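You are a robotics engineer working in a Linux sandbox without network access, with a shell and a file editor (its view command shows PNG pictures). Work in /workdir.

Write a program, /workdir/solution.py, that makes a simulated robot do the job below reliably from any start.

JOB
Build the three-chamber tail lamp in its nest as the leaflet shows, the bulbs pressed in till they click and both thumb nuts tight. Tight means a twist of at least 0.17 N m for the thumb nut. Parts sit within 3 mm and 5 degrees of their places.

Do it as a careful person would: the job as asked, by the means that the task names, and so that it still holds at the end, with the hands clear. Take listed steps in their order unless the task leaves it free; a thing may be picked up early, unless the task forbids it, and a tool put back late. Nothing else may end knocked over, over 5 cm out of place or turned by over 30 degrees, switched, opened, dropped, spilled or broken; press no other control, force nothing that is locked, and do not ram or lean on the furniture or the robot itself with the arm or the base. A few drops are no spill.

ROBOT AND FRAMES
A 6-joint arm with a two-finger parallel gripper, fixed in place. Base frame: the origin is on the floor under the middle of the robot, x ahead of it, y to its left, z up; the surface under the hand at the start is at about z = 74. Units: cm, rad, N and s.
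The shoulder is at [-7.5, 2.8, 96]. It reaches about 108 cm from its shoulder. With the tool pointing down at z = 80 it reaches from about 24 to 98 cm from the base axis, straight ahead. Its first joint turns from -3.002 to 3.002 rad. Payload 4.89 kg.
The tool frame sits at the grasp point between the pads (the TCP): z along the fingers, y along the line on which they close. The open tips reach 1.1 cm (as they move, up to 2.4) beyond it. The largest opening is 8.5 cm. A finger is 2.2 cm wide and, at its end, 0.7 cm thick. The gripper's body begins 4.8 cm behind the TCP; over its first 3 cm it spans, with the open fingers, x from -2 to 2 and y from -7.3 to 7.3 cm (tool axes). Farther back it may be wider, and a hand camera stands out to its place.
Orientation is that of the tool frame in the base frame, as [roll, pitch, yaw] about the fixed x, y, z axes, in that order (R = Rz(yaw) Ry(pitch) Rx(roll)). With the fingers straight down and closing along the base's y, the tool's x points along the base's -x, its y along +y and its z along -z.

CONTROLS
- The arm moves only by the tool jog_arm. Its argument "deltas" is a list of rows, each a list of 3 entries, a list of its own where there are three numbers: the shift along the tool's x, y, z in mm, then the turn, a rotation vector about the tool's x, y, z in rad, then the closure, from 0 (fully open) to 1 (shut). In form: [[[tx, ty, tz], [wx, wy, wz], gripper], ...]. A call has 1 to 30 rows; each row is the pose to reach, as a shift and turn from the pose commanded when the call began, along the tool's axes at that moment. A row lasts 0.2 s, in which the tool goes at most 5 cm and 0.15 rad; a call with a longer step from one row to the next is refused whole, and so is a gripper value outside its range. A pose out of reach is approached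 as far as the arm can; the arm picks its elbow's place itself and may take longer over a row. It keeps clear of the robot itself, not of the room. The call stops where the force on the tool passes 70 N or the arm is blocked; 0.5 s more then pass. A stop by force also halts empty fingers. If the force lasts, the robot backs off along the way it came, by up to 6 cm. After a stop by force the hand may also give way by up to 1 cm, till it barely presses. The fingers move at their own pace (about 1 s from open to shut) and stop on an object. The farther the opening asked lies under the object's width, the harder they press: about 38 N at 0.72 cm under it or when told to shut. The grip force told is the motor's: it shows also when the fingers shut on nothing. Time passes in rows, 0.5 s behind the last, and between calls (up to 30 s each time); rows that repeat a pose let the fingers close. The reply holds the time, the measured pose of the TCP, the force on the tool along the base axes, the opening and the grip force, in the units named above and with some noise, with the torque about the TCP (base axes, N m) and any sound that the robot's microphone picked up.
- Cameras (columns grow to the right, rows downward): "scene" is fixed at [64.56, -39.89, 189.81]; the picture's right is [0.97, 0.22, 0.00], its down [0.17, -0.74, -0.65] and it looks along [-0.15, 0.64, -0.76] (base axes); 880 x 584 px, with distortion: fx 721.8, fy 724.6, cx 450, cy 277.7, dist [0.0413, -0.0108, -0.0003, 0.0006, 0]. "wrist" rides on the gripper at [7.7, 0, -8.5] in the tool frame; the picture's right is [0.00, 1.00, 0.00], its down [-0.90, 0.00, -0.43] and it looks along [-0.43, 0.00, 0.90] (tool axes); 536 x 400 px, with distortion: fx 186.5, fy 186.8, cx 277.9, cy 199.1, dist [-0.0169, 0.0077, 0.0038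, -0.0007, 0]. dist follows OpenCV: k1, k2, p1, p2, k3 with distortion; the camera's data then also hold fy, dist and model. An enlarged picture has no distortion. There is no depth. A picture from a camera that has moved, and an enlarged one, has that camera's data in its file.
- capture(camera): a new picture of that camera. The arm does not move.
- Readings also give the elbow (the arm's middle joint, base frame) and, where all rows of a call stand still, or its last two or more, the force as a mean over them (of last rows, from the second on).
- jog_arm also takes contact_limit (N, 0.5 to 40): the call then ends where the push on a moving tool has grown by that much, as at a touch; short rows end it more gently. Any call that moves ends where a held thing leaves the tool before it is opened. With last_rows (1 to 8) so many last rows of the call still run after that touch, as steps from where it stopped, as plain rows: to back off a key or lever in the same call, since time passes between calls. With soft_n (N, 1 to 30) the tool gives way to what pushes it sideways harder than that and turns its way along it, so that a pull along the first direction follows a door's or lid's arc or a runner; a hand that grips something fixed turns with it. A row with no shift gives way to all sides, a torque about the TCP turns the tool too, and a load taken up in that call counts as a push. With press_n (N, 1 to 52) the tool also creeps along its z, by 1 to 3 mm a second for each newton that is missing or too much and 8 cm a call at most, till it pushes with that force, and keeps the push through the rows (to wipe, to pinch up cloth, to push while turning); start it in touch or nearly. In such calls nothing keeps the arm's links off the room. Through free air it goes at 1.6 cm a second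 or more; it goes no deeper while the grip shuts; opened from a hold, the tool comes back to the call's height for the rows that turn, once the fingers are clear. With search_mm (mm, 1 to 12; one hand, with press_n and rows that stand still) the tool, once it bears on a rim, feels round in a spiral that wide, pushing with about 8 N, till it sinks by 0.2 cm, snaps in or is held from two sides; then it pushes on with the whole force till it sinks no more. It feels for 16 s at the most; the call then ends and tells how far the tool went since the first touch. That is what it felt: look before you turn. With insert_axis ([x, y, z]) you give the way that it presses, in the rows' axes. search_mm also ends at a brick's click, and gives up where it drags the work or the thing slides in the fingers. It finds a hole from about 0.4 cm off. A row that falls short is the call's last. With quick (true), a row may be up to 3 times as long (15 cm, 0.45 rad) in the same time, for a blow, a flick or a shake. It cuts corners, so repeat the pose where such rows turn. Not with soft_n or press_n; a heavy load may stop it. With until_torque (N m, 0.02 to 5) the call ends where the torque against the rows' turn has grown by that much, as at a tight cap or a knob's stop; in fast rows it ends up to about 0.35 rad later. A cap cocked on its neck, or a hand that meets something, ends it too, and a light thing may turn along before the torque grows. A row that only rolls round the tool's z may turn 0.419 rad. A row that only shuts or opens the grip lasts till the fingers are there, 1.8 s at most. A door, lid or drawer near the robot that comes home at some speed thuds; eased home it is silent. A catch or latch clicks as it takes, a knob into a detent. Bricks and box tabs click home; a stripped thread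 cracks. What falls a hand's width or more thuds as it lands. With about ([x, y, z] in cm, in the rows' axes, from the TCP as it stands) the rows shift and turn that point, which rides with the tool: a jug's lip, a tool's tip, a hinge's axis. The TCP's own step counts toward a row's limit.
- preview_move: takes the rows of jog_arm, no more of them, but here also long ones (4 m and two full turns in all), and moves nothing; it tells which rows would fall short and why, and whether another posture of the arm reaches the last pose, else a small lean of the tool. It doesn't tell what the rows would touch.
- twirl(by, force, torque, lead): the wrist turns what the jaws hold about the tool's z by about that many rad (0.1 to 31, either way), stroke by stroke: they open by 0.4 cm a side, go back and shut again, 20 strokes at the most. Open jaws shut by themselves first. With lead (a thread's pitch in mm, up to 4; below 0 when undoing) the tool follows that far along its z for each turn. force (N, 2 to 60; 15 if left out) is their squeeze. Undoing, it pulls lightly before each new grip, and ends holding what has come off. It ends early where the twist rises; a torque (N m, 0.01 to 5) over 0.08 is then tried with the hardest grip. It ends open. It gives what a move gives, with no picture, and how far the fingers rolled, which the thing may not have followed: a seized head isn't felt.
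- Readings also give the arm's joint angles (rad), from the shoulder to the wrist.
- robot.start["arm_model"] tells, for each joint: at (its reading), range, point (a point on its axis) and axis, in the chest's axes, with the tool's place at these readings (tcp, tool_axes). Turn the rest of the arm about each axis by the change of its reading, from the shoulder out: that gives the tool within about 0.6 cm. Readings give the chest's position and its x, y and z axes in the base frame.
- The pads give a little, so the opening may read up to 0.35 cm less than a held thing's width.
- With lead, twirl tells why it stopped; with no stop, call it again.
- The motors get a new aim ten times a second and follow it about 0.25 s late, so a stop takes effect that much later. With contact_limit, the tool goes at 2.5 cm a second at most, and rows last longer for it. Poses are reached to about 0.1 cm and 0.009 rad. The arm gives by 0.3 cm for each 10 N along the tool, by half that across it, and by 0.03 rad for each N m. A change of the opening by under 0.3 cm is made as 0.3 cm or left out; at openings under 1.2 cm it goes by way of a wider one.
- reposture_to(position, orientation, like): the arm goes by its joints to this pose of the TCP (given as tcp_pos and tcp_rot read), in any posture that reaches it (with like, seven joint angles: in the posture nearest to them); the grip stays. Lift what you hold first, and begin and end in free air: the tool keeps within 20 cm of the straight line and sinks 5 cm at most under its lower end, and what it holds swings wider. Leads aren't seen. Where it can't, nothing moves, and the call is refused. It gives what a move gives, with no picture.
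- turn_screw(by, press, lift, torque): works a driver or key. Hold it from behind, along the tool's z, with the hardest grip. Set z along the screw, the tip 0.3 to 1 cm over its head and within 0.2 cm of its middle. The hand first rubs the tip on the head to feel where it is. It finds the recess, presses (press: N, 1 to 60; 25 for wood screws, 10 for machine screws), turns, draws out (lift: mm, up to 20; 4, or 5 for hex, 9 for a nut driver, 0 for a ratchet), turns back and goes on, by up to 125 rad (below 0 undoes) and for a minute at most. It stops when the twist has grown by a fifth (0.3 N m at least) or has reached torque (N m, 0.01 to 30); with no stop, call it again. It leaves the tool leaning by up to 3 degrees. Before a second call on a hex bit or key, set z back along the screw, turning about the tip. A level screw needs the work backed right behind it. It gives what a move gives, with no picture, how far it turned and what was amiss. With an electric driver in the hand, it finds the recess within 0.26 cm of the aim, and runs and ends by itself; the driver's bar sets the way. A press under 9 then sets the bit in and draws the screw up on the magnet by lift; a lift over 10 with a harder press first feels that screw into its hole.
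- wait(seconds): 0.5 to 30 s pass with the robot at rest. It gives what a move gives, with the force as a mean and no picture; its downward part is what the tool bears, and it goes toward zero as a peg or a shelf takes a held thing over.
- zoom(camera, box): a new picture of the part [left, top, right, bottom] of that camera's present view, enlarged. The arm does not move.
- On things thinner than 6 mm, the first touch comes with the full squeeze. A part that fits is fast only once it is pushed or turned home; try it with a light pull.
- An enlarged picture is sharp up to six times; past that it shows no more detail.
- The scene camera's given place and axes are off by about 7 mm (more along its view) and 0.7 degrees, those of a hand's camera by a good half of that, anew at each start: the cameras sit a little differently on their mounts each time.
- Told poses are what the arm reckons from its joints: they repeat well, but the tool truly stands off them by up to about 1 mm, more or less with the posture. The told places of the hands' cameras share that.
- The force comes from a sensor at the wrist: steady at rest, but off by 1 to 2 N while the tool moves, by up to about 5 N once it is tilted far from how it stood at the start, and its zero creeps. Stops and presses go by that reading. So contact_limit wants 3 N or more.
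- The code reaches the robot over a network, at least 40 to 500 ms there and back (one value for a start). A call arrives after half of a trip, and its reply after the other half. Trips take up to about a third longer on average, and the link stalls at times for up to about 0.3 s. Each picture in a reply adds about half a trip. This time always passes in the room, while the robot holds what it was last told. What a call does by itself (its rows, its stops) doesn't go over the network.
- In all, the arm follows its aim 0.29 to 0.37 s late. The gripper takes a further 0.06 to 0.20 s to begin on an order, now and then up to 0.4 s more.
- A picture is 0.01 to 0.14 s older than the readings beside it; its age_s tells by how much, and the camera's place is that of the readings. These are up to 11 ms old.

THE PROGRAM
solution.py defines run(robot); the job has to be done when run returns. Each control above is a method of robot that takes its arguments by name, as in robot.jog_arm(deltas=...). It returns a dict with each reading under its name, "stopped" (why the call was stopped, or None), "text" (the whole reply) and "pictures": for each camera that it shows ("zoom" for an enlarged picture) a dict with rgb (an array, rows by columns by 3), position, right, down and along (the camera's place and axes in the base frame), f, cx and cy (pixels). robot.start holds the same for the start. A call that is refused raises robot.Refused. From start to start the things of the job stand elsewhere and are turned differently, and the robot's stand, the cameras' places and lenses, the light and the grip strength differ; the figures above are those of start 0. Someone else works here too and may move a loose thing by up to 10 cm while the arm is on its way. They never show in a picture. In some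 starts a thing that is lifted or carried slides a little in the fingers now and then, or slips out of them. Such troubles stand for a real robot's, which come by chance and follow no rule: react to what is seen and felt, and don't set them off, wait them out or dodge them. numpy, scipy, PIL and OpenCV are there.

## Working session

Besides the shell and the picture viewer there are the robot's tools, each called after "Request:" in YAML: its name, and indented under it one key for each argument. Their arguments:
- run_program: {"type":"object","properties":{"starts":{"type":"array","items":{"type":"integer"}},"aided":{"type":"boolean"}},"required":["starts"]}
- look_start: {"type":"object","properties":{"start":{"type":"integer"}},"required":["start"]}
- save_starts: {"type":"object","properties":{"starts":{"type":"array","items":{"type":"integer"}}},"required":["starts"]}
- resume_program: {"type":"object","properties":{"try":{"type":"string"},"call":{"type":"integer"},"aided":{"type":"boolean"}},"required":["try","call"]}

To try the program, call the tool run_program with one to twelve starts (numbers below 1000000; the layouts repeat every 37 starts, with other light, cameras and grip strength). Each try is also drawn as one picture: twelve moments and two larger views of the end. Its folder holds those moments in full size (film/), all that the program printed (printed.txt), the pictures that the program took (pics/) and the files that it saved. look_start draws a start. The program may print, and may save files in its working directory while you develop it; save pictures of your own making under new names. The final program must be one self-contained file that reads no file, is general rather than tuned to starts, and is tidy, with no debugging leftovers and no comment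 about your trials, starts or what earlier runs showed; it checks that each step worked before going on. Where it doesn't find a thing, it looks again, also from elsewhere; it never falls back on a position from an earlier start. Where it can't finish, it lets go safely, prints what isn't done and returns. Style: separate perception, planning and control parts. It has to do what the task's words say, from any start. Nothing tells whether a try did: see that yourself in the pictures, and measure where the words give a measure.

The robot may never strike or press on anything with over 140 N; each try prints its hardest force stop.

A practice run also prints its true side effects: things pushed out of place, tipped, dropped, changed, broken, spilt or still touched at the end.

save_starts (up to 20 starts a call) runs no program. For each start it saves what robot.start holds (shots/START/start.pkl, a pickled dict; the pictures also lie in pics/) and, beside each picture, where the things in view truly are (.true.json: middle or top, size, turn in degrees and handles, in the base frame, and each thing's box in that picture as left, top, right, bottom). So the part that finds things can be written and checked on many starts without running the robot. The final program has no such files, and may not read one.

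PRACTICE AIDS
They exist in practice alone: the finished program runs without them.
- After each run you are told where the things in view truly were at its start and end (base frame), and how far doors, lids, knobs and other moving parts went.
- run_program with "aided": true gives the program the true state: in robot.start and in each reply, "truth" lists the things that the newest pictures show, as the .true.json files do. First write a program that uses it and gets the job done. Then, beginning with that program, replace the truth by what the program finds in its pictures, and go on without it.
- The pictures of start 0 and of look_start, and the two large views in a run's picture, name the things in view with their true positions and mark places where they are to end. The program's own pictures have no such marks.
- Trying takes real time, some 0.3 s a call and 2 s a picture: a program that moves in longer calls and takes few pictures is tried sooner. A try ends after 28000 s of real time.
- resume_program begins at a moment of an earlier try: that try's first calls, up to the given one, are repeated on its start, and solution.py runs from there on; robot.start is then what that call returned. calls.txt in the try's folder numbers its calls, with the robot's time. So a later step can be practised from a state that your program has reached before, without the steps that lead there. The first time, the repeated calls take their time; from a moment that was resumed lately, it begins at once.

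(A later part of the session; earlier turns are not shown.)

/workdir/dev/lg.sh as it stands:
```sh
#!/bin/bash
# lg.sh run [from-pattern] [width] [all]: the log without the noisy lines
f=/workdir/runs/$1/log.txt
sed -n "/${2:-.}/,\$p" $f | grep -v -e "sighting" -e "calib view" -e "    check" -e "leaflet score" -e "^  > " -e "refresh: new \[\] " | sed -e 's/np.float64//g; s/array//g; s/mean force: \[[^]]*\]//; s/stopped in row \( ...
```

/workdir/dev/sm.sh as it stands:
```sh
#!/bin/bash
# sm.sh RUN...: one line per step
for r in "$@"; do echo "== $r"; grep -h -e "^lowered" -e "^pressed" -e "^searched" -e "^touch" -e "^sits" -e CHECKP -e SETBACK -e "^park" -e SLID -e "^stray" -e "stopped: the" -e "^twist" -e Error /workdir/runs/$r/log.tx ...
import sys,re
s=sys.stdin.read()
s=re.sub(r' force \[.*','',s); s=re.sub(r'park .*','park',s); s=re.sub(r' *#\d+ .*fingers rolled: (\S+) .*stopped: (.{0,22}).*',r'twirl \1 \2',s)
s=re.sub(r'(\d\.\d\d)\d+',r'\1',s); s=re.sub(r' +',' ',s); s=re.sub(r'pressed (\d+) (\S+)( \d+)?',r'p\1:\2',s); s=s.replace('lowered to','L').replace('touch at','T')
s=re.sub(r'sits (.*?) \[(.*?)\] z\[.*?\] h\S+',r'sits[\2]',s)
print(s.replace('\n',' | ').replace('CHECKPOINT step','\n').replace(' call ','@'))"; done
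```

```bash
cd /workdir && dev/sm.sh 020_start2; dev/lg.sh 020_start2 . 220 all | head -120; ls runs/020_start2 | head -50
```

```text
== 020_start2

 4@229 | L 1.22 | p12:1.04 | p20:0.29 | T 0.12 | p12:0.10 | p22:0.09 | T 0.12 | p12:0.10 | p22:0.09 | sits[-0.01 -0.01 0.30] 0.76 0.56 | SETBACK gasket at +0 cm it does not lie in its seat | SETBACK gasket at +0 cm it is not to be seen on the bench | SETBACK gasket at +0 cm it is not to be seen on the bench | SETBACK gasket at +0 cm it is not to be seen on the bench | SETBACK gasket at +0 cm it is not to be seen on the bench | SETBACK gasket at +0 cm it is not to be seen on the bench | SETBACK gasket at +0 cm it is not to be seen on the bench | SETBACK gasket at +0 cm it is not to be seen on the bench | 
 100@744 | 
 #229 t432.4 wait0 {'seconds': 0.5} [51.41, 41.8, 96.47] F [0.5, 0.7, 0.7] T [-0.09, 0.11, 0.0] w 8.51 0.0 
CHECKPOINT step 4 call 229
 #230 t436.6 jog_a17 [24.55, 82.93, 91.07] F [0.2, 0.2, 0.3] T [-0.01, 0.03, 0.0] w 8.51 0.1
located gasket [23.135 76.635 75.464] z[-0.001 -0.001 1. ] h46.51 0.96
pick gasket [23.135 76.635 77.312] z[ 0. 0. -1.] h-133.49 open 7.0 final True cost 0.0
 #233 t439.7 jog_a7 [23.12, 76.59, 81.84] F [-0.1, 0.8, 0.1] T [-0.11, -0.01, 0.01] w 7.05 0.0
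 #234 t441.1 jog_a3 [23.11, 76.58, 81.81] F [0.0, 1.0, 0.0] T [-0.13, 0.0, 0.01] w 7.05 0.2 
pre-grasp [23.141 76.62 75.454] z[ 0.003 -0.001 1. ] h46.51 0.95 moved [ 0.006 -0.015 -0.01 ]
 #236 t442.3 jog_a2 [23.1, 76.64, 81.81] F [0.4, 0.8, 0.1] T [-0.12, 0.07, 0.01] w 7.05 0.0
 #237 t446.9 jog_a19 {'cl': 5} [23.12, 76.65, 77.35] F [0.1, 0.4, 0.6] T [-0.05, 0.02, 0.01] w 7.05 0.1
 #238 t448.6 jog_a3 [23.13, 76.63, 77.36] F [0.1, 0.5, 0.8] T [-0.06, 0.0, 0.02] w 5.6 17.1 
 #239 t450.6 jog_a6 [23.13, 76.61, 81.79] F [0.1, 0.8, -0.2] T [-0.11, 0.02, 0.0] w 5.6 17.2
 held steady 0.94 [ 0.021 0.035 -0.003] [-0.001 0.001 0.002]
 held loose 0.95 [ 0.022 0.035 -0.011] [-0.002 0.001 0.002]
in hand gasket 0.94 
 #241 t455.1 jog_a17 [45.3, 52.42, 83.76] F [0.3, 0.3, -0.3] T [-0.05, 0.05, 0.01] w 5.6 16.8
 held steady 0.82 [ 0.009 -0.018 0.005] [ 0.001 -0.001 0.001]
 held loose 0.82 [ 0.006 -0.016 0.019] [ 0.002 -0. 0.001]
in hand gasket 0.82 
 #243 t456.4 jog_a2 [45.3, 52.25, 83.1] F [0.6, 0.6, -0.4] T [-0.09, 0.09, 0.01] w 5.6 17.3
 #244 t457.5 jog_a2 [45.3, 52.26, 83.1] F [0.5, 0.4, -0.2] T [-0.07, 0.09, 0.01] w 5.6 16.8
 #245 t458.7 jog_a2 [45.28, 52.36, 83.1] F [0.4, 0.9, -0.2] T [-0.12, 0.07, 0.02] w 5.6 16.6
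 #246 t463.5 jog_a22 {'cl': 4} [45.34, 52.34, 80.35] F [0.8, 0.3, 0.9] T [-0.02, 0.1, 0.01] w 5.6 16.3 TOUCH
lowered to 1.229 force [0.8 0.3 0.9] [-0.02, 0.1, 0.01]
 #247 t465.8 jog_a8 {'press_n': 12} [45.34, 52.36, 80.17] F [-0.9, -1.8, 10.7] T [-0.02, 0.27, 0.09] w 5.6 17.5 
pressed 12 1.049
 #248 t468.1 jog_a8 {'press_n': 20} [45.33, 52.33, 79.42] F [-1.0, 0.9, 19.0] T [-0.16, 0.11, 0.05] w 5.6 17.7 
pressed 20 0.299
 #249 t469.3 jog_a2 [45.31, 52.29, 79.42] F [1.4, 2.8, 4.7] T [-0.03, 0.03, 0.04] w 5.6 17.5
 #250 t470.4 jog_a2 [45.32, 52.3, 79.43] F [-0.1, 0.4, 3.2] T [-0.1, -0.03, 0.05] w 5.6 17.1
 #251 t472.0 jog_a3 [45.32, 52.32, 79.34] F [0.3, 0.4, 0.6] T [-0.06, 0.06, 0.01] w 6.33 0.1 
 #252 t473.9 jog_a6 [45.24, 52.32, 83.87] F [0.4, 0.3, 0.0] T [-0.03, 0.06, -0.01] w 6.33 0.0
 #253 t475.7 jog_a5 [38.56, 59.11, 83.38] F [0.4, -0.1, 0.1] T [0.0, 0.04, 0.02] w 0.0 31.8
 #254 t477.1 jog_a3 [38.58, 59.1, 83.39] F [0.5, 0.0, 0.0] T [0.01, 0.06, 0.01] w 0.0 31.6 
 #255 t478.2 jog_a2 [38.59, 59.1, 82.97] F [0.4, 0.6, 0.5] T [-0.08, 0.05, 0.0] w 0.0 32.1
 #256 t483.9 jog_a29 {'cl': 4} [38.6, 59.16, 80.06] F [0.4, 0.6, 1.4] T [-0.06, 0.04, 0.02] w 0.0 31.8 TOUCH
touch at 0.123
 #257 t486.2 jog_a8 {'press_n': 12} [38.59, 59.15, 80.04] F [0.4, 2.1, 11.2] T [-0.17, 0.02, 0.02] w 0.0 33.6 
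pressed 12 0.103 0
 #258 t488.5 jog_a8 {'press_n': 22} [38.59, 59.16, 80.03] F [-1.7, -0.3, 21.7] T [-0.24, -0.02, 0.0] w 0.0 33.8 
pressed 22 0.093 0
 #259 t489.7 jog_a2 [38.6, 59.15, 80.04] F [0.9, 2.1, 7.1] T [-0.03, -0.04, 0.02] w 0.0 34.1
 #260 t490.8 jog_a2 [38.54, 59.06, 80.07] F [0.4, 0.6, -0.3] T [-0.08, 0.06, 0.01] w 0.0 32.1
 #261 t492.2 jog_a3 [38.53, 59.09, 83.03] F [0.1, 1.0, -0.3] T [-0.13, 0.02, 0.0] w 0.0 31.7
 #262 t495.8 jog_a14 [52.0, 45.55, 83.47] F [0.2, 1.2, 0.3] T [-0.17, 0.04, 0.02] w 0.0 31.5
 #263 t497.1 jog_a3 [52.0, 45.55, 83.49] F [0.0, 1.1, 0.5] T [-0.15, 0.01, 0.01] w 0.0 32.1 
 #264 t498.3 jog_a2 [52.11, 45.58, 82.87] F [0.1, 0.6, 0.0] T [-0.08, 0.02, 0.01] w 0.0 31.7
 #265 t499.4 jog_a2 [51.98, 45.54, 82.95] F [0.1, -0.1, 0.1] T [0.01, 0.01, 0.0] w 0.0 31.8
 #266 t500.6 jog_a2 [51.99, 45.54, 82.95] F [0.1, -0.1, 0.1] T [0.02, 0.01, 0.01] w 0.0 32.2
 #267 t501.7 jog_a2 [52.07, 45.67, 82.97] F [-0.2, 0.2, 0.5] T [-0.04, -0.03, 0.01] w 0.0 31.8
 #268 t507.3 jog_a29 {'cl': 4} [52.03, 45.62, 80.06] F [0.3, 0.3, 0.6] T [-0.03, -0.03, 0.01] w 0.0 32.4 TOUCH
touch at 0.123
 #269 t509.6 jog_a8 {'press_n': 12} [52.04, 45.61, 80.04] F [-2.5, 0.8, 11.3] T [0.1, 0.11, 0.02] w 0.0 34.0 
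pressed 12 0.103 0
 #270 t512.0 jog_a8 {'press_n': 22} [52.05, 45.61, 80.03] F [-1.6, 0.4, 19.9] T [0.12, 0.17, 0.04] w 0.0 33.4 
pressed 22 0.093 0
 #271 t513.1 jog_a2 [52.05, 45.61, 80.05] F [1.1, 2.3, 6.8] T [0.11, 0.02, 0.01] w 0.0 33.8
 #272 t514.2 jog_a2 [52.0, 45.52, 80.05] F [0.5, 0.3, 0.5] T [-0.03, 0.07, 0.0] w 0.0 32.0
 #273 t515.6 jog_a3 [51.97, 45.52, 83.03] F [0.9, 0.9, 0.4] T [-0.14, 0.13, 0.02] w 0.0 31.6
 #274 t519.4 jog_a15 [34.92, 58.47, 96.05] F [1.1, 0.1, 0.7] T [-0.02, 0.17, 0.04] w 8.47 0.1
 #276 t521.7 jog_a7 [49.57, 56.51, 95.73] F [0.4, 1.0, 0.0] T [-0.16, 0.04, 0.0] w 8.47 0.0
 #278 t524.0 jog_a7 [51.41, 41.9, 96.47] F [0.3, 0.0, 0.3] T [-0.01, 0.08, 0.01] w 8.47 0.1
sits gasket [-0.019 -0.012 0.304] z[0.017 0.015 1. ] h-0.12 0.76 0.56
SETBACK gasket at +0 cm it does not lie in its seat
 #280 t526.3 jog_a7 [49.06, 57.48, 96.5] F [1.1, -0.3, 0.3] T [0.05, 0.14, 0.0] w 8.47 0.0
 #282 t529.8 jog_a13 [17.34, 78.16, 97.48] F [0.3, 0.0, 0.2] T [0.01, 0.03, -0.01] w 8.47 0.0
 #285 t532.0 jog_a6 [26.92, 84.98, 101.17] F [0.1, 1.0, 0.0] T [-0.14, 0.01, -0.02] w 8.47 0.1
 #288 t535.6 jog_a13 [44.17, 51.29, 97.57] F [0.1, 0.5, 0.3] T [-0.08, 0.02, 0.0] w 8.47 0.1
 #291 t538.0 jog_a7 [55.48, 62.55, 97.38] F [-0.2, 0.2, -0.2] T [-0.06, -0.05, 0.0] w 8.47 0.1
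 #294 t541.2 jog_a11 [79.27, 42.95, 97.56] F [0.0, 0.2, 0.8] T [-0.01, 0.01, 0.0] w 8.47 0.1
 #297 t544.3 jog_a10 [70.87, 24.31, 97.64] F [0.9, 1.1, 0.8] T [-0.15, 0.11, 0.01] w 8.47 0.1
 #300 t548.3 jog_a7 [87.35, 25.99, 97.47] F [-0.4, -0.2, 0.2] T [0.02, -0.07, 0.01] w 8.47 0.1
 #303 t551.3 jog_a10 [88.14, 40.55, 101.19] F [-0.1, 0.4, -0.1] T [-0.05, -0.02, 0.0] w 8.47 0.1
 #306 t556.5 jog_a21 [75.68, 50.48, 97.55] F [0.4, -0.2, 0.5] T [0.02, 0.07, 0.01] w 8.47 0.0
 #309 t561.4 jog_a19 [68.05, 52.53, 97.51] F [0.4, 0.3, 0.0] T [-0.04, 0.04, 0.0] w 8.47 0.1
 #312 t564.6 jog_a11 [47.27, 72.6, 97.48] F [0.2, -0.2, 0.6] T [0.03, 0.02, -0.01] w 8.47 0.1
 #315 t567.6 jog_a10 [41.05, 85.36, 101.25] F [0.6, 0.4, 0.5] T [-0.07, 0.09, 0.01] w 8.47 0.1
 #318 t569.8 jog_a6 [29.31, 86.71, 105.19] F [1.3, 0.6, 0.9] T [-0.12, 0.2, 0.07] w 8.47 0.1
 #321 t574.6 jog_a19 [14.37, 85.95, 97.48] F [0.7, 1.3, 0.5] T [-0.19, 0.08, 0.03] w 8.47 0.0
 #324 t578.4 jog_a14 [27.21, 59.69, 97.44] F [0.5, 0.2, 0.8] T [-0.05, 0.05, -0.01] w 8.47 0.1
 #327 t582.3 jog_a13 [52.63, 34.32, 97.43] F [-0.5, 0.5, 0.1] T [-0.1, -0.08, 0.02] w 8.47 0.2
 #330 t589.3 jog_a19 [17.22, 78.1, 97.19] F [0.3, 0.6, 0.5] T [-0.07, 0.02, 0.01] w 8.47 0.2
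 #333 t591.5 jog_a6 [26.94, 84.89, 101.12] F [0.4, 0.3, 0.9] T [-0.05, 0.08, 0.01] w 8.47 0.1
 #336 t595.1 jog_a13 [44.14, 51.24, 97.66] F [0.2, 0.4, -0.3] T [-0.09, 0.04, -0.01] w 8.47 0.0
 #339 t597.5 jog_a7 [55.44, 62.6, 97.43] F [0.4, 0.3, 0.4] T [-0.06, 0.05, -0.01] w 8.47 0.1
 #342 t600.7 jog_a11 [79.22, 43.08, 97.58] F [0.0, 0.4, 0.1] T [-0.06, 0.0, 0.0] w 8.47 0.1
 #345 t603.7 jog_a10 [70.96, 24.3, 97.5] F [0.6, 0.8, 0.1] T [-0.11, 0.08, 0.02] w 8.47 0.1
SETBACK gasket at +0 cm it is not to be seen on the bench
 #348 t611.0 jog_a24 [17.2, 78.11, 97.14] F [0.5, 0.5, 0.6] T [-0.06, 0.04, 0.01] w 8.47 0.0
 #351 t613.2 jog_a6 [26.92, 84.92, 101.23] F [0.9, 0.4, 0.0] T [-0.06, 0.11, 0.02] w 8.47 0.1
 #354 t616.9 jog_a13 [44.18, 51.22, 97.68] F [-0.1, 0.6, 0.3] T [-0.1, -0.03, 0.0] w 8.47 0.1
 #357 t619.3 jog_a7 [55.36, 62.6, 97.4] F [-0.2, 0.4, 0.8] T [-0.05, -0.05, 0.01] w 8.47 0.0
 #360 t622.5 jog_a11 [79.27, 42.99, 97.61] F [0.4, 0.5, -0.2] T [-0.08, 0.05, -0.01] w 8.47 0.1
 #363 t625.5 jog_a10 [70.78, 24.37, 97.51] F [0.7, 0.4, 0.6] T [-0.06, 0.09, -0.02] w 8.47 0.0
 #366 t629.2 jog_a7 [87.38, 26.07, 97.53] F [-0.4, 0.6, 0.0] T [-0.09, -0.06, 0.0] w 8.47 0.1
 #369 t632.2 jog_a10 [88.18, 40.59, 101.17] F [-0.3, 0.2, 0.5] T [-0.02, -0.04, -0.01] w 8.47 0.0
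 #372 t637.4 jog_a21 [75.68, 50.35, 97.53] F [0.2, 0.2, -0.1] T [-0.04, 0.02, 0.0] w 8.47 0.1
 #375 t642.2 jog_a19 [68.05, 52.51, 97.52] F [0.6, 0.1, 0.5] T [0.01, 0.06, -0.02] w 8.47 0.0
 #378 t645.5 jog_a11 [47.25, 72.59, 97.36] F [0.2, 0.4, 0.5] T [-0.07, 0.0, -0.01] w 8.47 0.1
 #381 t648.4 jog_a10 [41.06, 85.4, 101.15] F [1.1, 0.4, 0.4] T [-0.07, 0.16, 0.03] w 8.47 0.2
 #384 t650.6 jog_a6 [29.29, 86.64, 105.08] F [1.3, 0.7, 0.3] T [-0.1, 0.17, 0.05] w 8.47 0.0
 #387 t655.5 jog_a19 [14.35, 85.91, 97.49] F [0.6, 0.4, 0.7] T [-0.07, 0.08, 0.01] w 8.47 0.1
 #390 t659.3 jog_a14 [27.3, 59.69, 97.68] F [0.4, 1.1, -0.1] T [-0.17, 0.06, 0.01] w 8.47 0.0
 #393 t662.9 jog_a13 [52.66, 34.44, 97.46] F [0.0, 0.2, -0.1] T [-0.04, 0.0, 0.0] w 8.47 0.0
 #396 t670.0 jog_a19 [17.27, 78.11, 97.49] F [0.3, 0.3, 0.5] T [-0.03, 0.01, 0.0] w 8.47 0.0
 #399 t672.1 jog_a6 [26.97, 84.99, 101.17] F [0.9, 0.5, 0.7] T [-0.08, 0.14, 0.01] w 8.47 0.2
 #402 t675.7 jog_a13 [44.03, 51.22, 97.43] F [0.6, 0.5, 0.0] T [-0.07, 0.08, -0.01] w 8.47 0.1
 #405 t678.1 jog_a7 [55.48, 62.56, 97.41] F [0.1, 1.1, 0.4] T [-0.16, 0.0, 0.01] w 8.47 0.1
 #408 t681.3 jog_a11 [79.31, 43.02, 97.61] F [0.0, 0.6, 0.6] T [-0.09, 0.01, 0.01] w 8.47 0.1
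 #411 t684.3 jog_a10 [70.88, 24.32, 97.63] F [0.1, 0.8, -0.2] T [-0.13, 0.01, 0.02] w 8.47 0.1
SETBACK gasket at +0 cm it is not to be seen on the bench
 #414 t691.6 jog_a24 [17.21, 78.08, 97.62] F [0.5, 0.1, 0.6] T [-0.01, 0.05, 0.0] w 8.47 0.0
 #417 t693.8 jog_a6 [26.91, 84.93, 101.14] F [0.5, 0.0, 0.4] T [-0.01, 0.09, 0.01] w 8.47 0.0
 #420 t697.4 jog_a13 [44.21, 51.28, 97.68] F [-0.3, 1.1, 0.6] T [-0.16, -0.05, 0.01] w 8.47 0.1
 #423 t699.8 jog_a7 [55.45, 62.51, 97.43] F [0.2, 0.5, 1.0] T [-0.06, 0.0, 0.0] w 8.47 0.0
 #426 t703.0 jog_a11 [79.33, 43.08, 97.6] F [0.2, 0.3, 0.1] T [-0.04, 0.03, 0.0] w 8.47 0.0
 #429 t706.0 jog_a10 [70.91, 24.34, 97.56] F [0.2, 0.8, 0.3] T [-0.1, 0.02, 0.01] w 8.47 0.1
 #432 t709.8 jog_a7 [87.34, 25.99, 97.47] F [-0.1, 1.0, -0.3] T [-0.17, -0.02, 0.01] w 8.47 0.1
 #435 t712.8 jog_a10 [88.19, 40.53, 101.21] F [1.0, 0.5, 0.5] T [-0.08, 0.17, 0.0] w 8.47 0.1
 #438 t718.0 jog_a21 [75.66, 50.45, 97.44] F [1.5, 0.2, 0.7] T [-0.04, 0.22, 0.0] w 8.47 0.0
calls.txt
ck100.pkl
ck4.pkl
film
film.png
held3.pkl
held4.pkl
log.txt
ov001_locate_gasket.jpg
ov002_pre_gasket.jpg
ov003_held_gasket.jpg
ov004_held_gasket.jpg
ov005_sits.jpg
pics
printed.txt
solution.py
```

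```bash
cd /workdir && cat src/h_build.py
```

```text
# ======================================================================================
# The job: the lamp, step by step
# ======================================================================================

@dataclass
class Step:
    """One part of the leaflet, with its place along the nest."""
    kind: str
    colour: str = ""
    x: float = 0.0
    part: Thing = None

    @property
    def name(self):
        return f"{self.colour} {self.kind} at {self.x:+.0f} cm".strip()


def leaflet_steps():
    return [Step("reflector"),
            *[Step("bulb", "orange" if colour == "orange" else "clear", x) for colour, x in CHAMBERS.items()],
            Step("gasket"),
            *[Step("lens", colour, x) for colour, x in CHAMBERS.items()],
            Step("bezel"),
            *[Step("nut", "", x) for x in STUDS]]


class Assembly:
    """Brings each part to its seat, makes it fast there and checks that it is."""
    ATTEMPTS = 8
    TWIST = 0.26
    # Where the fingertips press on the long parts, and how high these points lie over the nest's plate.
    PRESS_POINTS = {"reflector": (7.9, POCKET_FLOOR + 1.6), "gasket": (9.55, GASKET_TOP), "bezel": (9.9, BEZEL_TOP)}

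    def __init__(self, work):
        self.work, self.arm = work, work.arm
        self.handler = Handler(work)

    def seat(self, step):
        return self.work.on_nest(step.x, 0, SEAT_HEIGHTS[step.kind])

    def do(self, step):
        """Tries a step till it is done; tells whether it is."""
        for attempt in range(self.ATTEMPTS):
            try:
                if step.part is None:
                    self.place(step, afresh=attempt % 2 == 0)
                {"bulb": self.snap_in, "nut": self.tighten}.get(step.kind, self.bed_down)(step)
                return True
            except Setback as setback:
                print(f"{step.name}: {setback}")
                dbg("SETBACK", step.name, setback)  #DEV
                self.handler.recover()
        return False

    def place(self, step, afresh):
        """Sets the part in its seat and lets go. With afresh, a part that is still held is first taken anew."""
        handler = self.handler
        targets = seat_poses(step.kind, self.seat(step))
        if afresh and self.work.held:
            handler.put_aside()
        part = self.work.held or handler.fetch(step.kind, step.colour, targets)
        target = handler.hover(targets)
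        {"bulb": self.insert_bulb, "gasket": self.insert_gasket, "bezel": self.insert_bezel,
         "nut": self.insert_nut}.get(step.kind, self.insert_loose_fit)(target)
        handler.let_go()
        part.pose, part.fitted, step.part = target, True, part
        self.work.nest.kind = "nest"

    def insert_loose_fit(self, target):
        self.handler.ease_down(target, -0.15, 0.15)

    def insert_bezel(self, target):
        self.handler.ease_down(target, STUD_TOP - COLLAR_TOP - 0.4, 0.15, step=0.1)
        self.handler.ease_down(target, -0.15, 0.3)

    def insert_gasket(self, target):
        """The gasket fits tightly round the reflector's cups."""
        self.handler.ease_down(target, 0.9, 0.35)
        for force in (12, 20):
            self.handler.press(target, force)
        self.arm.unload()

    def insert_bulb(self, target):
        """The slanted fingers have to stay over the cup, so the bulb slides the last bit by itself."""
        self.arm.settle(self.handler.tool_for(target, BLADE_LENGTH + 0.3))
        self.handler.ease_down(target, 0.3, 0.15, step=0.05)

    def insert_nut(self, target):
        """The nut's neck goes over the stud before the thread begins."""
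        self.arm.settle(self.handler.tool_for(target, STUD_TOP - BEZEL_TOP + 0.3))
        self.handler.ease_down(target, 0.55, 0.3, step=0.05)

    def reject(self, step, why):
        """The part is not in its seat after all: it has to be sought and taken again."""
        self.work.lose(step.part)
        step.part = None
        raise Setback(why)

    def touch(self, point, deepest=0.6):
        """Sets the shut fingertips down on a point; returns how far over it they meet something."""
        arm = self.arm
        along = heading(self.work.nest.pose[:3, 0])
        poses = [make_pose(point + UP * SHUT_REACH, hand_down(along + quarter * np.pi / 2)) for quarter in range(4)]
        poses.sort(key=lambda pose: -np.trace(pose[:3, :3].T @ arm.pose[:3, :3]))
        arm.asked_opening = 0
        over = self.work.travel(*[shifted(pose, UP * 3.5) for pose in poses])
        arm.grip(0)
        arm.settle(shifted(over, -UP * 0.5))
        arm.feel(shifted(over, -UP * (3.5 + deepest)), 4, 0.1)
        dbg("touch at", round(self.height_over(point), 3))  #DEV
        return self.height_over(point)

    def height_over(self, point):
        return float(self.arm.pose[2, 3] - SHUT_REACH - point[2])

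    def push(self, point, forces, done):
        """Presses ever harder on what the fingertips touch till done() holds, then lifts them."""
        for force in forces:
            if done():
                break
            self.arm.press(force, point)
            dbg("pressed", force, round(self.height_over(point), 3), self.arm.clicks)  #DEV
        self.arm.unload()
        self.arm.shift(UP * 3)

    def tamp(self, kind):
        """Presses down both ends of a long part, by turns, till both are found down."""
        x, z = self.PRESS_POINTS[kind]
        forces = (12, 22, 32, 42, 52) if kind == "gasket" else (6, 12)
        ends_down = 0
        for side in (-1, 1) * 4:
            point = self.work.on_nest(side * x, 0, z)[:3, 3]
            height = self.touch(point)
            self.push(point, forces if height < 2.5 else (), lambda: self.height_over(point) < 0.1 < self.arm.force[2] - 5)
            ends_down = ends_down + 1 if height < 0.15 else 0
            if ends_down == 2:
                break

    def bed_down(self, step):
        """Makes sure that a part lies flat in its seat."""
        if step.kind != "gasket" and self.work.sits(step.part):
            return
        if step.kind in self.PRESS_POINTS:
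            self.tamp(step.kind)
        if not self.work.sits(step.part):
            self.reject(step, "it does not lie in its seat")

    def snap_in(self, step):
        """Presses the bulb that stands in its socket till it clicks."""
        crown = step.part.position + UP * BULB_CROWN
        clicks = self.arm.clicks
        for _ in range(2):
            if not -0.25 < self.touch(crown) < 0.5:
                self.arm.shift(UP * 3)
                break
            self.push(crown, (12, 22, 32, 42, 52), lambda: self.arm.clicks > clicks)
            if self.arm.clicks > clicks:
                self.work.watch_nest()
                return
        self.reject(step, "it did not click into its socket")

    def tighten(self, step):
        """Runs the nut down till the twist holds. The hand wanders as it twirls, so it is centred for each turn."""
        arm = self.arm
        top = step.part.position + UP * NUT_HEIGHT
        if not -0.25 < self.touch(top) < 1.0:
            arm.shift(UP * 3)
            self.reject(step, "it is not on its stud")
        arm.shift(UP * 1)
        grip = make_pose(step.part.position + UP * (0.5 + tip_reach(2.3)), swing(arm.pose[:3, 2], -UP) @ arm.pose[:3, :3])
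        arm.grip(3.3)
        for _ in range(14):
            arm.settle(grip)
            arm.twirl(by=2 * np.pi, force=15, torque=self.TWIST, lead=THREAD_PITCH_MM)
            dbg("twirled", arm.pose[:3, 3] - grip[:3, 3], arm.pose[:3, 2])  #DEV
            arm.grip(3.3)
            if "twist" in (arm.reading["stopped"] or "") or "twist" in arm.twirl_stop:
                break
        else:
            raise Setback("it does not come tight")
        dbg("NUT tight call", arm.robot.n)  #DEV
        arm.settle(grip)  #DEV
        arm.grip(0)  #DEV
        for _ in range(10):  #DEV
            arm.jog([arm.pose @ spun(rot_z(0.01))] * 3)  #DEV
            dbg("twist", arm.reading["ft_torque"], heading(arm.pose[:3, 0]))  #DEV
            if abs(arm.reading["ft_torque"][2]) > 0.3: break  #DEV
        arm.grip(3.3)  #DEV
        arm.shift(UP * 3)
        height = self.touch(top)
        arm.shift(UP * 3)
        if height > 0.2:
            raise Setback("it has come tight over its seat")
        self.work.watch_nest()


def prepare(robot):
    work = Workplace(robot)
    work.get_bearings()
    work.calibrate()
    work.survey(MAIN_STATIONS)
    work.watch_nest()
    return work


def run(robot):
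    work = restore(robot) if RESUME else prepare(robot)
    job = Assembly(work)
    for index, step in enumerate(leaflet_steps()):
        if FIRST <= index <= LAST:
            checkpoint(work, index)
            if not job.do(step):
                break
    checkpoint(work, LAST + 1)
    work.cameras.scene()
```

```bash
cd /workdir && cat src/g_handle.py src/e_ctl.py
```

```text
# ======================================================================================
# The job: taking and setting down
# ======================================================================================

class Handler:
    """Takes parts from the bench, keeps track of them in the hand, and sets them down."""
    SQUEEZE = 0.5

    def __init__(self, work):
        self.work, self.arm = work, work.arm
        self.width = 0.0

    def planner(self, *ignored):
        return GraspPlanner(self.work.kinematics, self.work.obstacles(*ignored), self.work.table_z)

    def fetch(self, kind, colour, targets):
        """Finds a part and takes it so that it can go to one of the targets, shifting it first if need be."""
        for _ in range(3):
            thing = self.work.find(kind, colour)
            planner = self.planner(thing)
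            grasp = planner.direct(thing, targets) or planner.any_grasp(thing)
            if grasp is None:
                raise Setback("there is no room for the fingers round it")
            self.pick(thing, grasp)
            if self.planner().landing(kind, self.work.hold, self.width, targets)[0] is not None and grasp.final:
                return thing
            self.park(targets)
        raise Setback("no hold was found from which it goes to its seat")

    def pick(self, thing, grasp):
        work, arm = self.work, self.arm
        dbg("pick", thing.name, brief(grasp.pose), "open", grasp.opening, "final", grasp.final, "cost", grasp.cost)  #DEV
        arm.asked_opening = grasp.opening
        work.travel(shifted(grasp.pose, UP * GraspPlanner.LIFT))
        arm.grip(grasp.opening)
        view = work.close_up(thing)
        pose, support = fit_pose(thing.shape, [view], thing.pose, (0.2, 0.2, 0.02, 0.01, 0.01, 0.05), reach=0.3)
        dbg("pre-grasp", brief(pose), round(support, 2), "moved", pose[:3, 3] - thing.position)  #DEV
        show("pre " + thing.name, [view], [(thing.shape, pose)])  #DEV
        if support < 0.5 or flat_distance(pose[:3, 3], thing.position) > 0.4:
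            raise Setback("it is no longer where it was seen")
        goal = pose @ inverse(thing.pose) @ grasp.pose
        goal = make_pose((*goal[:2, 3], grasp.pose[2, 3]),
                         rot_z(turn_vector(goal[:3, :3] @ grasp.pose[:3, :3].T)[2]) @ grasp.pose[:3, :3])
        thing.pose = pose
        arm.move(shifted(goal, UP * GraspPlanner.LIFT))
        if arm.feel(goal, 5, 0.25):
            if arm.pose[2, 3] > goal[2, 3] + 0.25:
                arm.shift(UP * GraspPlanner.LIFT)
                raise Setback("the fingers met something on their way down")
            arm.shift(UP * 0.15)
        arm.grip(grasp.width - self.SQUEEZE)
        self.width = grasp.width
        if not self.gripping():
            self.let_go()
            raise Setback("the fingers closed on nothing")
        work.held, work.hold = thing, inverse(goal) @ thing.pose
        work.hold[(0, 2), 3] = (inverse(arm.pose) @ thing.pose)[(0, 2), 3]
        arm.shift(UP * GraspPlanner.LIFT, 0.9)
        self.inspect(0.2)

    def gripping(self):
        return self.width - self.SQUEEZE + 0.1 < self.arm.opening < self.width + 0.3

    def check_grip(self):
        if not self.gripping():
            raise Setback("it has slipped out of the fingers")

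    def inspect(self, leeway=0.07):
        """Measures how the held part sits in the fingers."""
        work, thing = self.work, self.work.held
        self.check_grip()
        thing.pose = self.arm.pose @ work.hold
        view = work.close_up(thing)
        thing.pose = view.tool @ work.hold
        dump(f"held{_shots[0] + 1}", (thing, view, work.nest))  #DEV
        pose, support, slid = fit_held(thing, view, leeway)
        dbg("in hand", thing.name, round(support, 2), "SLID" * bool(slid))  #DEV
        show("held " + thing.name, [view], [(thing.shape, pose)])  #DEV
        if support < 0.45:
            raise Setback("it does not show in the fingers as it should")
        thing.pose, work.hold = pose, inverse(view.tool) @ pose

    def tool_for(self, pose, rise=0.0):
        """The tool's pose that holds the part this far over a pose."""
        return shifted(pose, UP * rise) @ inverse(self.work.hold)

    def height_over(self, target):
        return float((self.arm.pose @ self.work.hold)[2, 3] - target[2, 3])

    def hover(self, targets):
        """Carries the held part over the best of the targets and lines it up; returns that target."""
        kind = self.work.held.kind
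        target = self.planner().landing(kind, self.work.hold, self.width, targets)[0]
        if target is None:
            raise Setback("it cannot be set down as it is held")
        self.work.travel(self.tool_for(target, HOVER_HEIGHTS[kind] + 0.5))
        self.inspect()
        self.arm.settle(self.tool_for(target, HOVER_HEIGHTS[kind]))
        return target

    def lower(self, target, height, step=0.15):
        """Lowers the held part to a height over the target, or till it touches; returns the height reached."""
        self.arm.feel(self.tool_for(target, height), 4, step)
        self.check_grip()
        dbg("lowered to", round(self.height_over(target), 3), "force", self.arm.force, self.arm.reading["ft_torque"])  #DEV
        return self.height_over(target)

    def ease_down(self, target, height, slack, step=0.15):
        """Lowers the held part into its seat; where it meets a rim over height + slack, it feels round for the way."""
        if self.lower(target, height, step) > height + slack:
            self.arm.press(4, search_mm=3)
            self.check_grip()
            dbg("searched", round(self.height_over(target), 3), (inverse(target) @ self.arm.pose @ self.work.hold)[:2, 3])  #DEV
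            if self.height_over(target) > height + slack:
                raise Setback("it does not go into its seat")

    def press(self, target, force):
        self.arm.press(force, self.tool_for(target)[:3, 3])
        dbg("pressed", force, round(self.height_over(target), 3))  #DEV

    def let_go(self):
        """Opens a little and rises clear of the part."""
        work, arm = self.work, self.arm
        if work.held:
            work.held.pose = arm.pose @ work.hold
        work.held = None
        arm.grip(min(max(arm.opening, self.width) + 2 * GraspPlanner.RELEASE_GAP, FULL_OPENING))
        arm.shift(UP * GraspPlanner.LIFT, 0.9)

    def park(self, targets):
        """Lays the held part on a free spot of the mat, from where it can be taken better."""
        work, thing = self.work, self.work.held
        spots = work.mat_points * (1, 1, 0) + UP * work.table_z
        easy = work.kinematics.points[0] + 62 * work.kinematics.outward(thing.position)
        spots = sorted(spots, key=lambda spot: flat_distance(spot, easy) + 0.3 * flat_distance(spot, thing.position))
        target = self.planner().parking(thing, work.hold, self.width, spots, targets)
        if target is None:
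            raise Setback("there is no free spot on the mat")
        dbg("park", brief(target))  #DEV
        self.lower(self.hover([target]), -0.05)
        self.let_go()

    def put_aside(self):
        """Sets the held part down by feel on the nearest free spot of the mat, however it sits in the fingers."""
        work, arm, thing = self.work, self.arm, self.work.held
        here = arm.pose @ work.hold
        room = Clearance(work.obstacles(), -np.inf)
        outline = carry(here, outer_points(thing.kind)) - here[:3, 3]
        lowest = min(outline[:, 2].min(), carry(arm.pose, Clearance.hand(arm.opening)[:, :3])[:, 2].min() - here[2, 3])
        spots = work.mat_points * (1, 1, 0) + UP * (work.table_z - lowest)
        spots = sorted(spots, key=lambda spot: flat_distance(spot, here[:3, 3]))
        goals = (shifted(arm.pose, spot - here[:3, 3]) for spot in spots if room.of_points(spot + outline) > 2.5)
        goals = [shifted(goal, UP * 3) for goal in itertools.islice(goals, 40)]
        arm.feel(shifted(work.travel(*goals), -UP * 3), 4, 0.15)
        self.let_go()
        work.lose(thing)

    def recover(self):
        """After a setback: rises clear of everything, and notes where a part that is gone was last held."""
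        work, arm = self.work, self.arm
        if work.held and not self.gripping():
            work.held.pose = arm.pose @ work.hold
            work.lose(work.held)
            work.held = None
        arm.unload()
        rise = work.table_z + 13 - arm.pose[2, 3]
        if rise > 0:
            arm.feel(shifted(arm.pose, UP * rise), 15)


# ======================================================================================
# Control
# ======================================================================================

class Setback(Exception):
    """A step did not work out; it may be tried again."""


class Arm:
    """Moves the tool to poses in the base frame and keeps the newest readings."""
    MAX_ROWS = 30
    GIVE = 0.035

    def __init__(self, robot):
        self.robot = robot
        self.asked_opening = FULL_OPENING
        self.clicks = 0
        self.note(robot.start)

    def note(self, reading):
        self.reading = reading
        self.clicks += any(sound in reading["text"].partition("heard")[2] for sound in ("snap", "click"))
        self.pose = make_pose(reading["tcp_pos"], Rotation.from_euler("xyz", reading["tcp_rot"]).as_matrix())

    @property
    def opening(self):
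        return float(np.clip(self.reading["grip_width"], 0, FULL_OPENING))

    @property
    def force(self):
        return np.array(self.reading["ft_force"], float)

    def jog(self, poses, **options):
        """One call through the poses; tells why it stopped, or None."""
        here = inverse(self.pose)
        closure = float(np.clip(1 - self.asked_opening / FULL_OPENING, 0, 1))
        steps = [here @ pose for pose in poses]
        rows = [[(10 * step[:3, 3]).tolist(), turn_vector(step[:3, :3]).tolist(), closure] for step in steps]
        self.note(self.robot.jog_arm(deltas=rows, **options))
        return self.reading["stopped"]

    def follow(self, poses):
        """Goes along a way through free air."""
        for first in range(0, len(poses), self.MAX_ROWS):
            stop = self.jog(poses[first:first + self.MAX_ROWS])
            if stop:
                raise Setback(f"the move was stopped: {stop}")

    def line(self, goal, step=1.5):
        turning = np.linalg.norm(turn_vector(self.pose[:3, :3].T @ goal[:3, :3]))
        count = max(np.linalg.norm(goal[:3, 3] - self.pose[:3, 3]) / step, turning / 0.1, 1)
        return straight(self.pose, goal, int(np.ceil(count)))

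    def move(self, goal, step=1.5):
        self.follow(self.line(goal, step) + [goal])

    def shift(self, offset, step=1.5):
        self.move(shifted(self.pose, offset), step)

    def settle(self, goal):
        """Moves to the goal; the joints stick and slip, so a miss to the side is worth another try or two."""
        self.move(goal)
        for _ in range(3):
            if flat_distance(self.pose[:3, 3], goal[:3, 3]) < 0.05:
                break
            self.jog(straight(self.pose, goal, 3)[1:2] * 2)

    def feel(self, goal, limit, step=0.3):
        """Goes straight to the goal unless something pushes back by limit N; tells whether it was stopped."""
        step = max(step, np.linalg.norm(goal[:3, 3] - self.pose[:3, 3]) / (self.MAX_ROWS - 2))
        return bool(self.jog(self.line(goal, step) + [goal], contact_limit=limit))

    def press(self, force, spot=None, **options):
        """Pushes down with this force; the tool, which gives sideways under load, is kept over the spot."""
        pose = self.pose if spot is None else make_pose((*spot[:2], self.pose[2, 3]), self.pose[:3, :3])
        return self.jog([pose] * 8, press_n=force, insert_axis=(-self.pose[2, :3]).tolist(), **options)

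    def unload(self):
        """Takes back the push that a press has left."""
        for _ in range(3):
            if self.force[2] > 4:
                self.jog([shifted(self.pose, UP * self.GIVE * self.force[2])] * 2)

    def grip(self, opening):
        self.asked_opening = float(np.clip(opening, 0, FULL_OPENING))
        self.jog([self.pose] * 3)

    def rest(self, seconds=0.5):
        self.note(self.robot.wait(seconds=seconds))

    def twirl(self, **options):
        self.note(self.robot.twirl(**options))
        self.asked_opening = self.opening
        self.twirl_stop = self.reading["stopped"] or ""


class Cameras:
    """Takes pictures. The hand camera's views carry the calibrated mount and the hand's own outline."""

    def __init__(self, robot, arm):
        self.robot, self.arm = robot, arm
        self.mount = np.eye(4)
        self.wide = View(robot.start["pictures"]["wrist"])
        self.tool_in_camera = inverse(self.wide.told) @ arm.pose

    def wrist(self, box=None):
        if box is None:
            picture = self.robot.capture(camera="wrist")["pictures"]["wrist"]
        else:
            picture = self.robot.zoom(camera="wrist", box=[int(round(edge)) for edge in box])["pictures"]["zoom"]
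        view = View(picture, self.mount)
        view.tool = self.arm.pose = view.told @ self.tool_in_camera
        view.blockers = [solid.at(view.tool) for solid in hand_solids(self.arm.opening)[:7]]
        return view

    def close_up(self, points, most=6.0):
        """An enlarged picture from the hand's camera that holds these points."""
        self.wide.pose = self.arm.pose @ CAMERA_IN_TOOL @ self.mount
        size = self.wide.size
        pixels = np.clip(self.wide.project(points), 0, size)
        half = size / 2 * np.clip(((np.ptp(pixels, axis=0) + 10) / size).max(), 1 / most, 1)
        middle = np.clip((pixels.min(0) + pixels.max(0)) / 2, half, size - half)
        return self.wrist(np.r_[middle - half, middle + half])

    def panorama(self):
        """Two enlarged pictures of the band over the fingers."""
        width, height = self.wide.size * 0.57
        return [self.wrist((left, 0, left + width, height)) for left in (0, self.wide.size[0] - width)]

    def scene(self):
        return View(self.robot.capture(camera="scene")["pictures"]["scene"])
```

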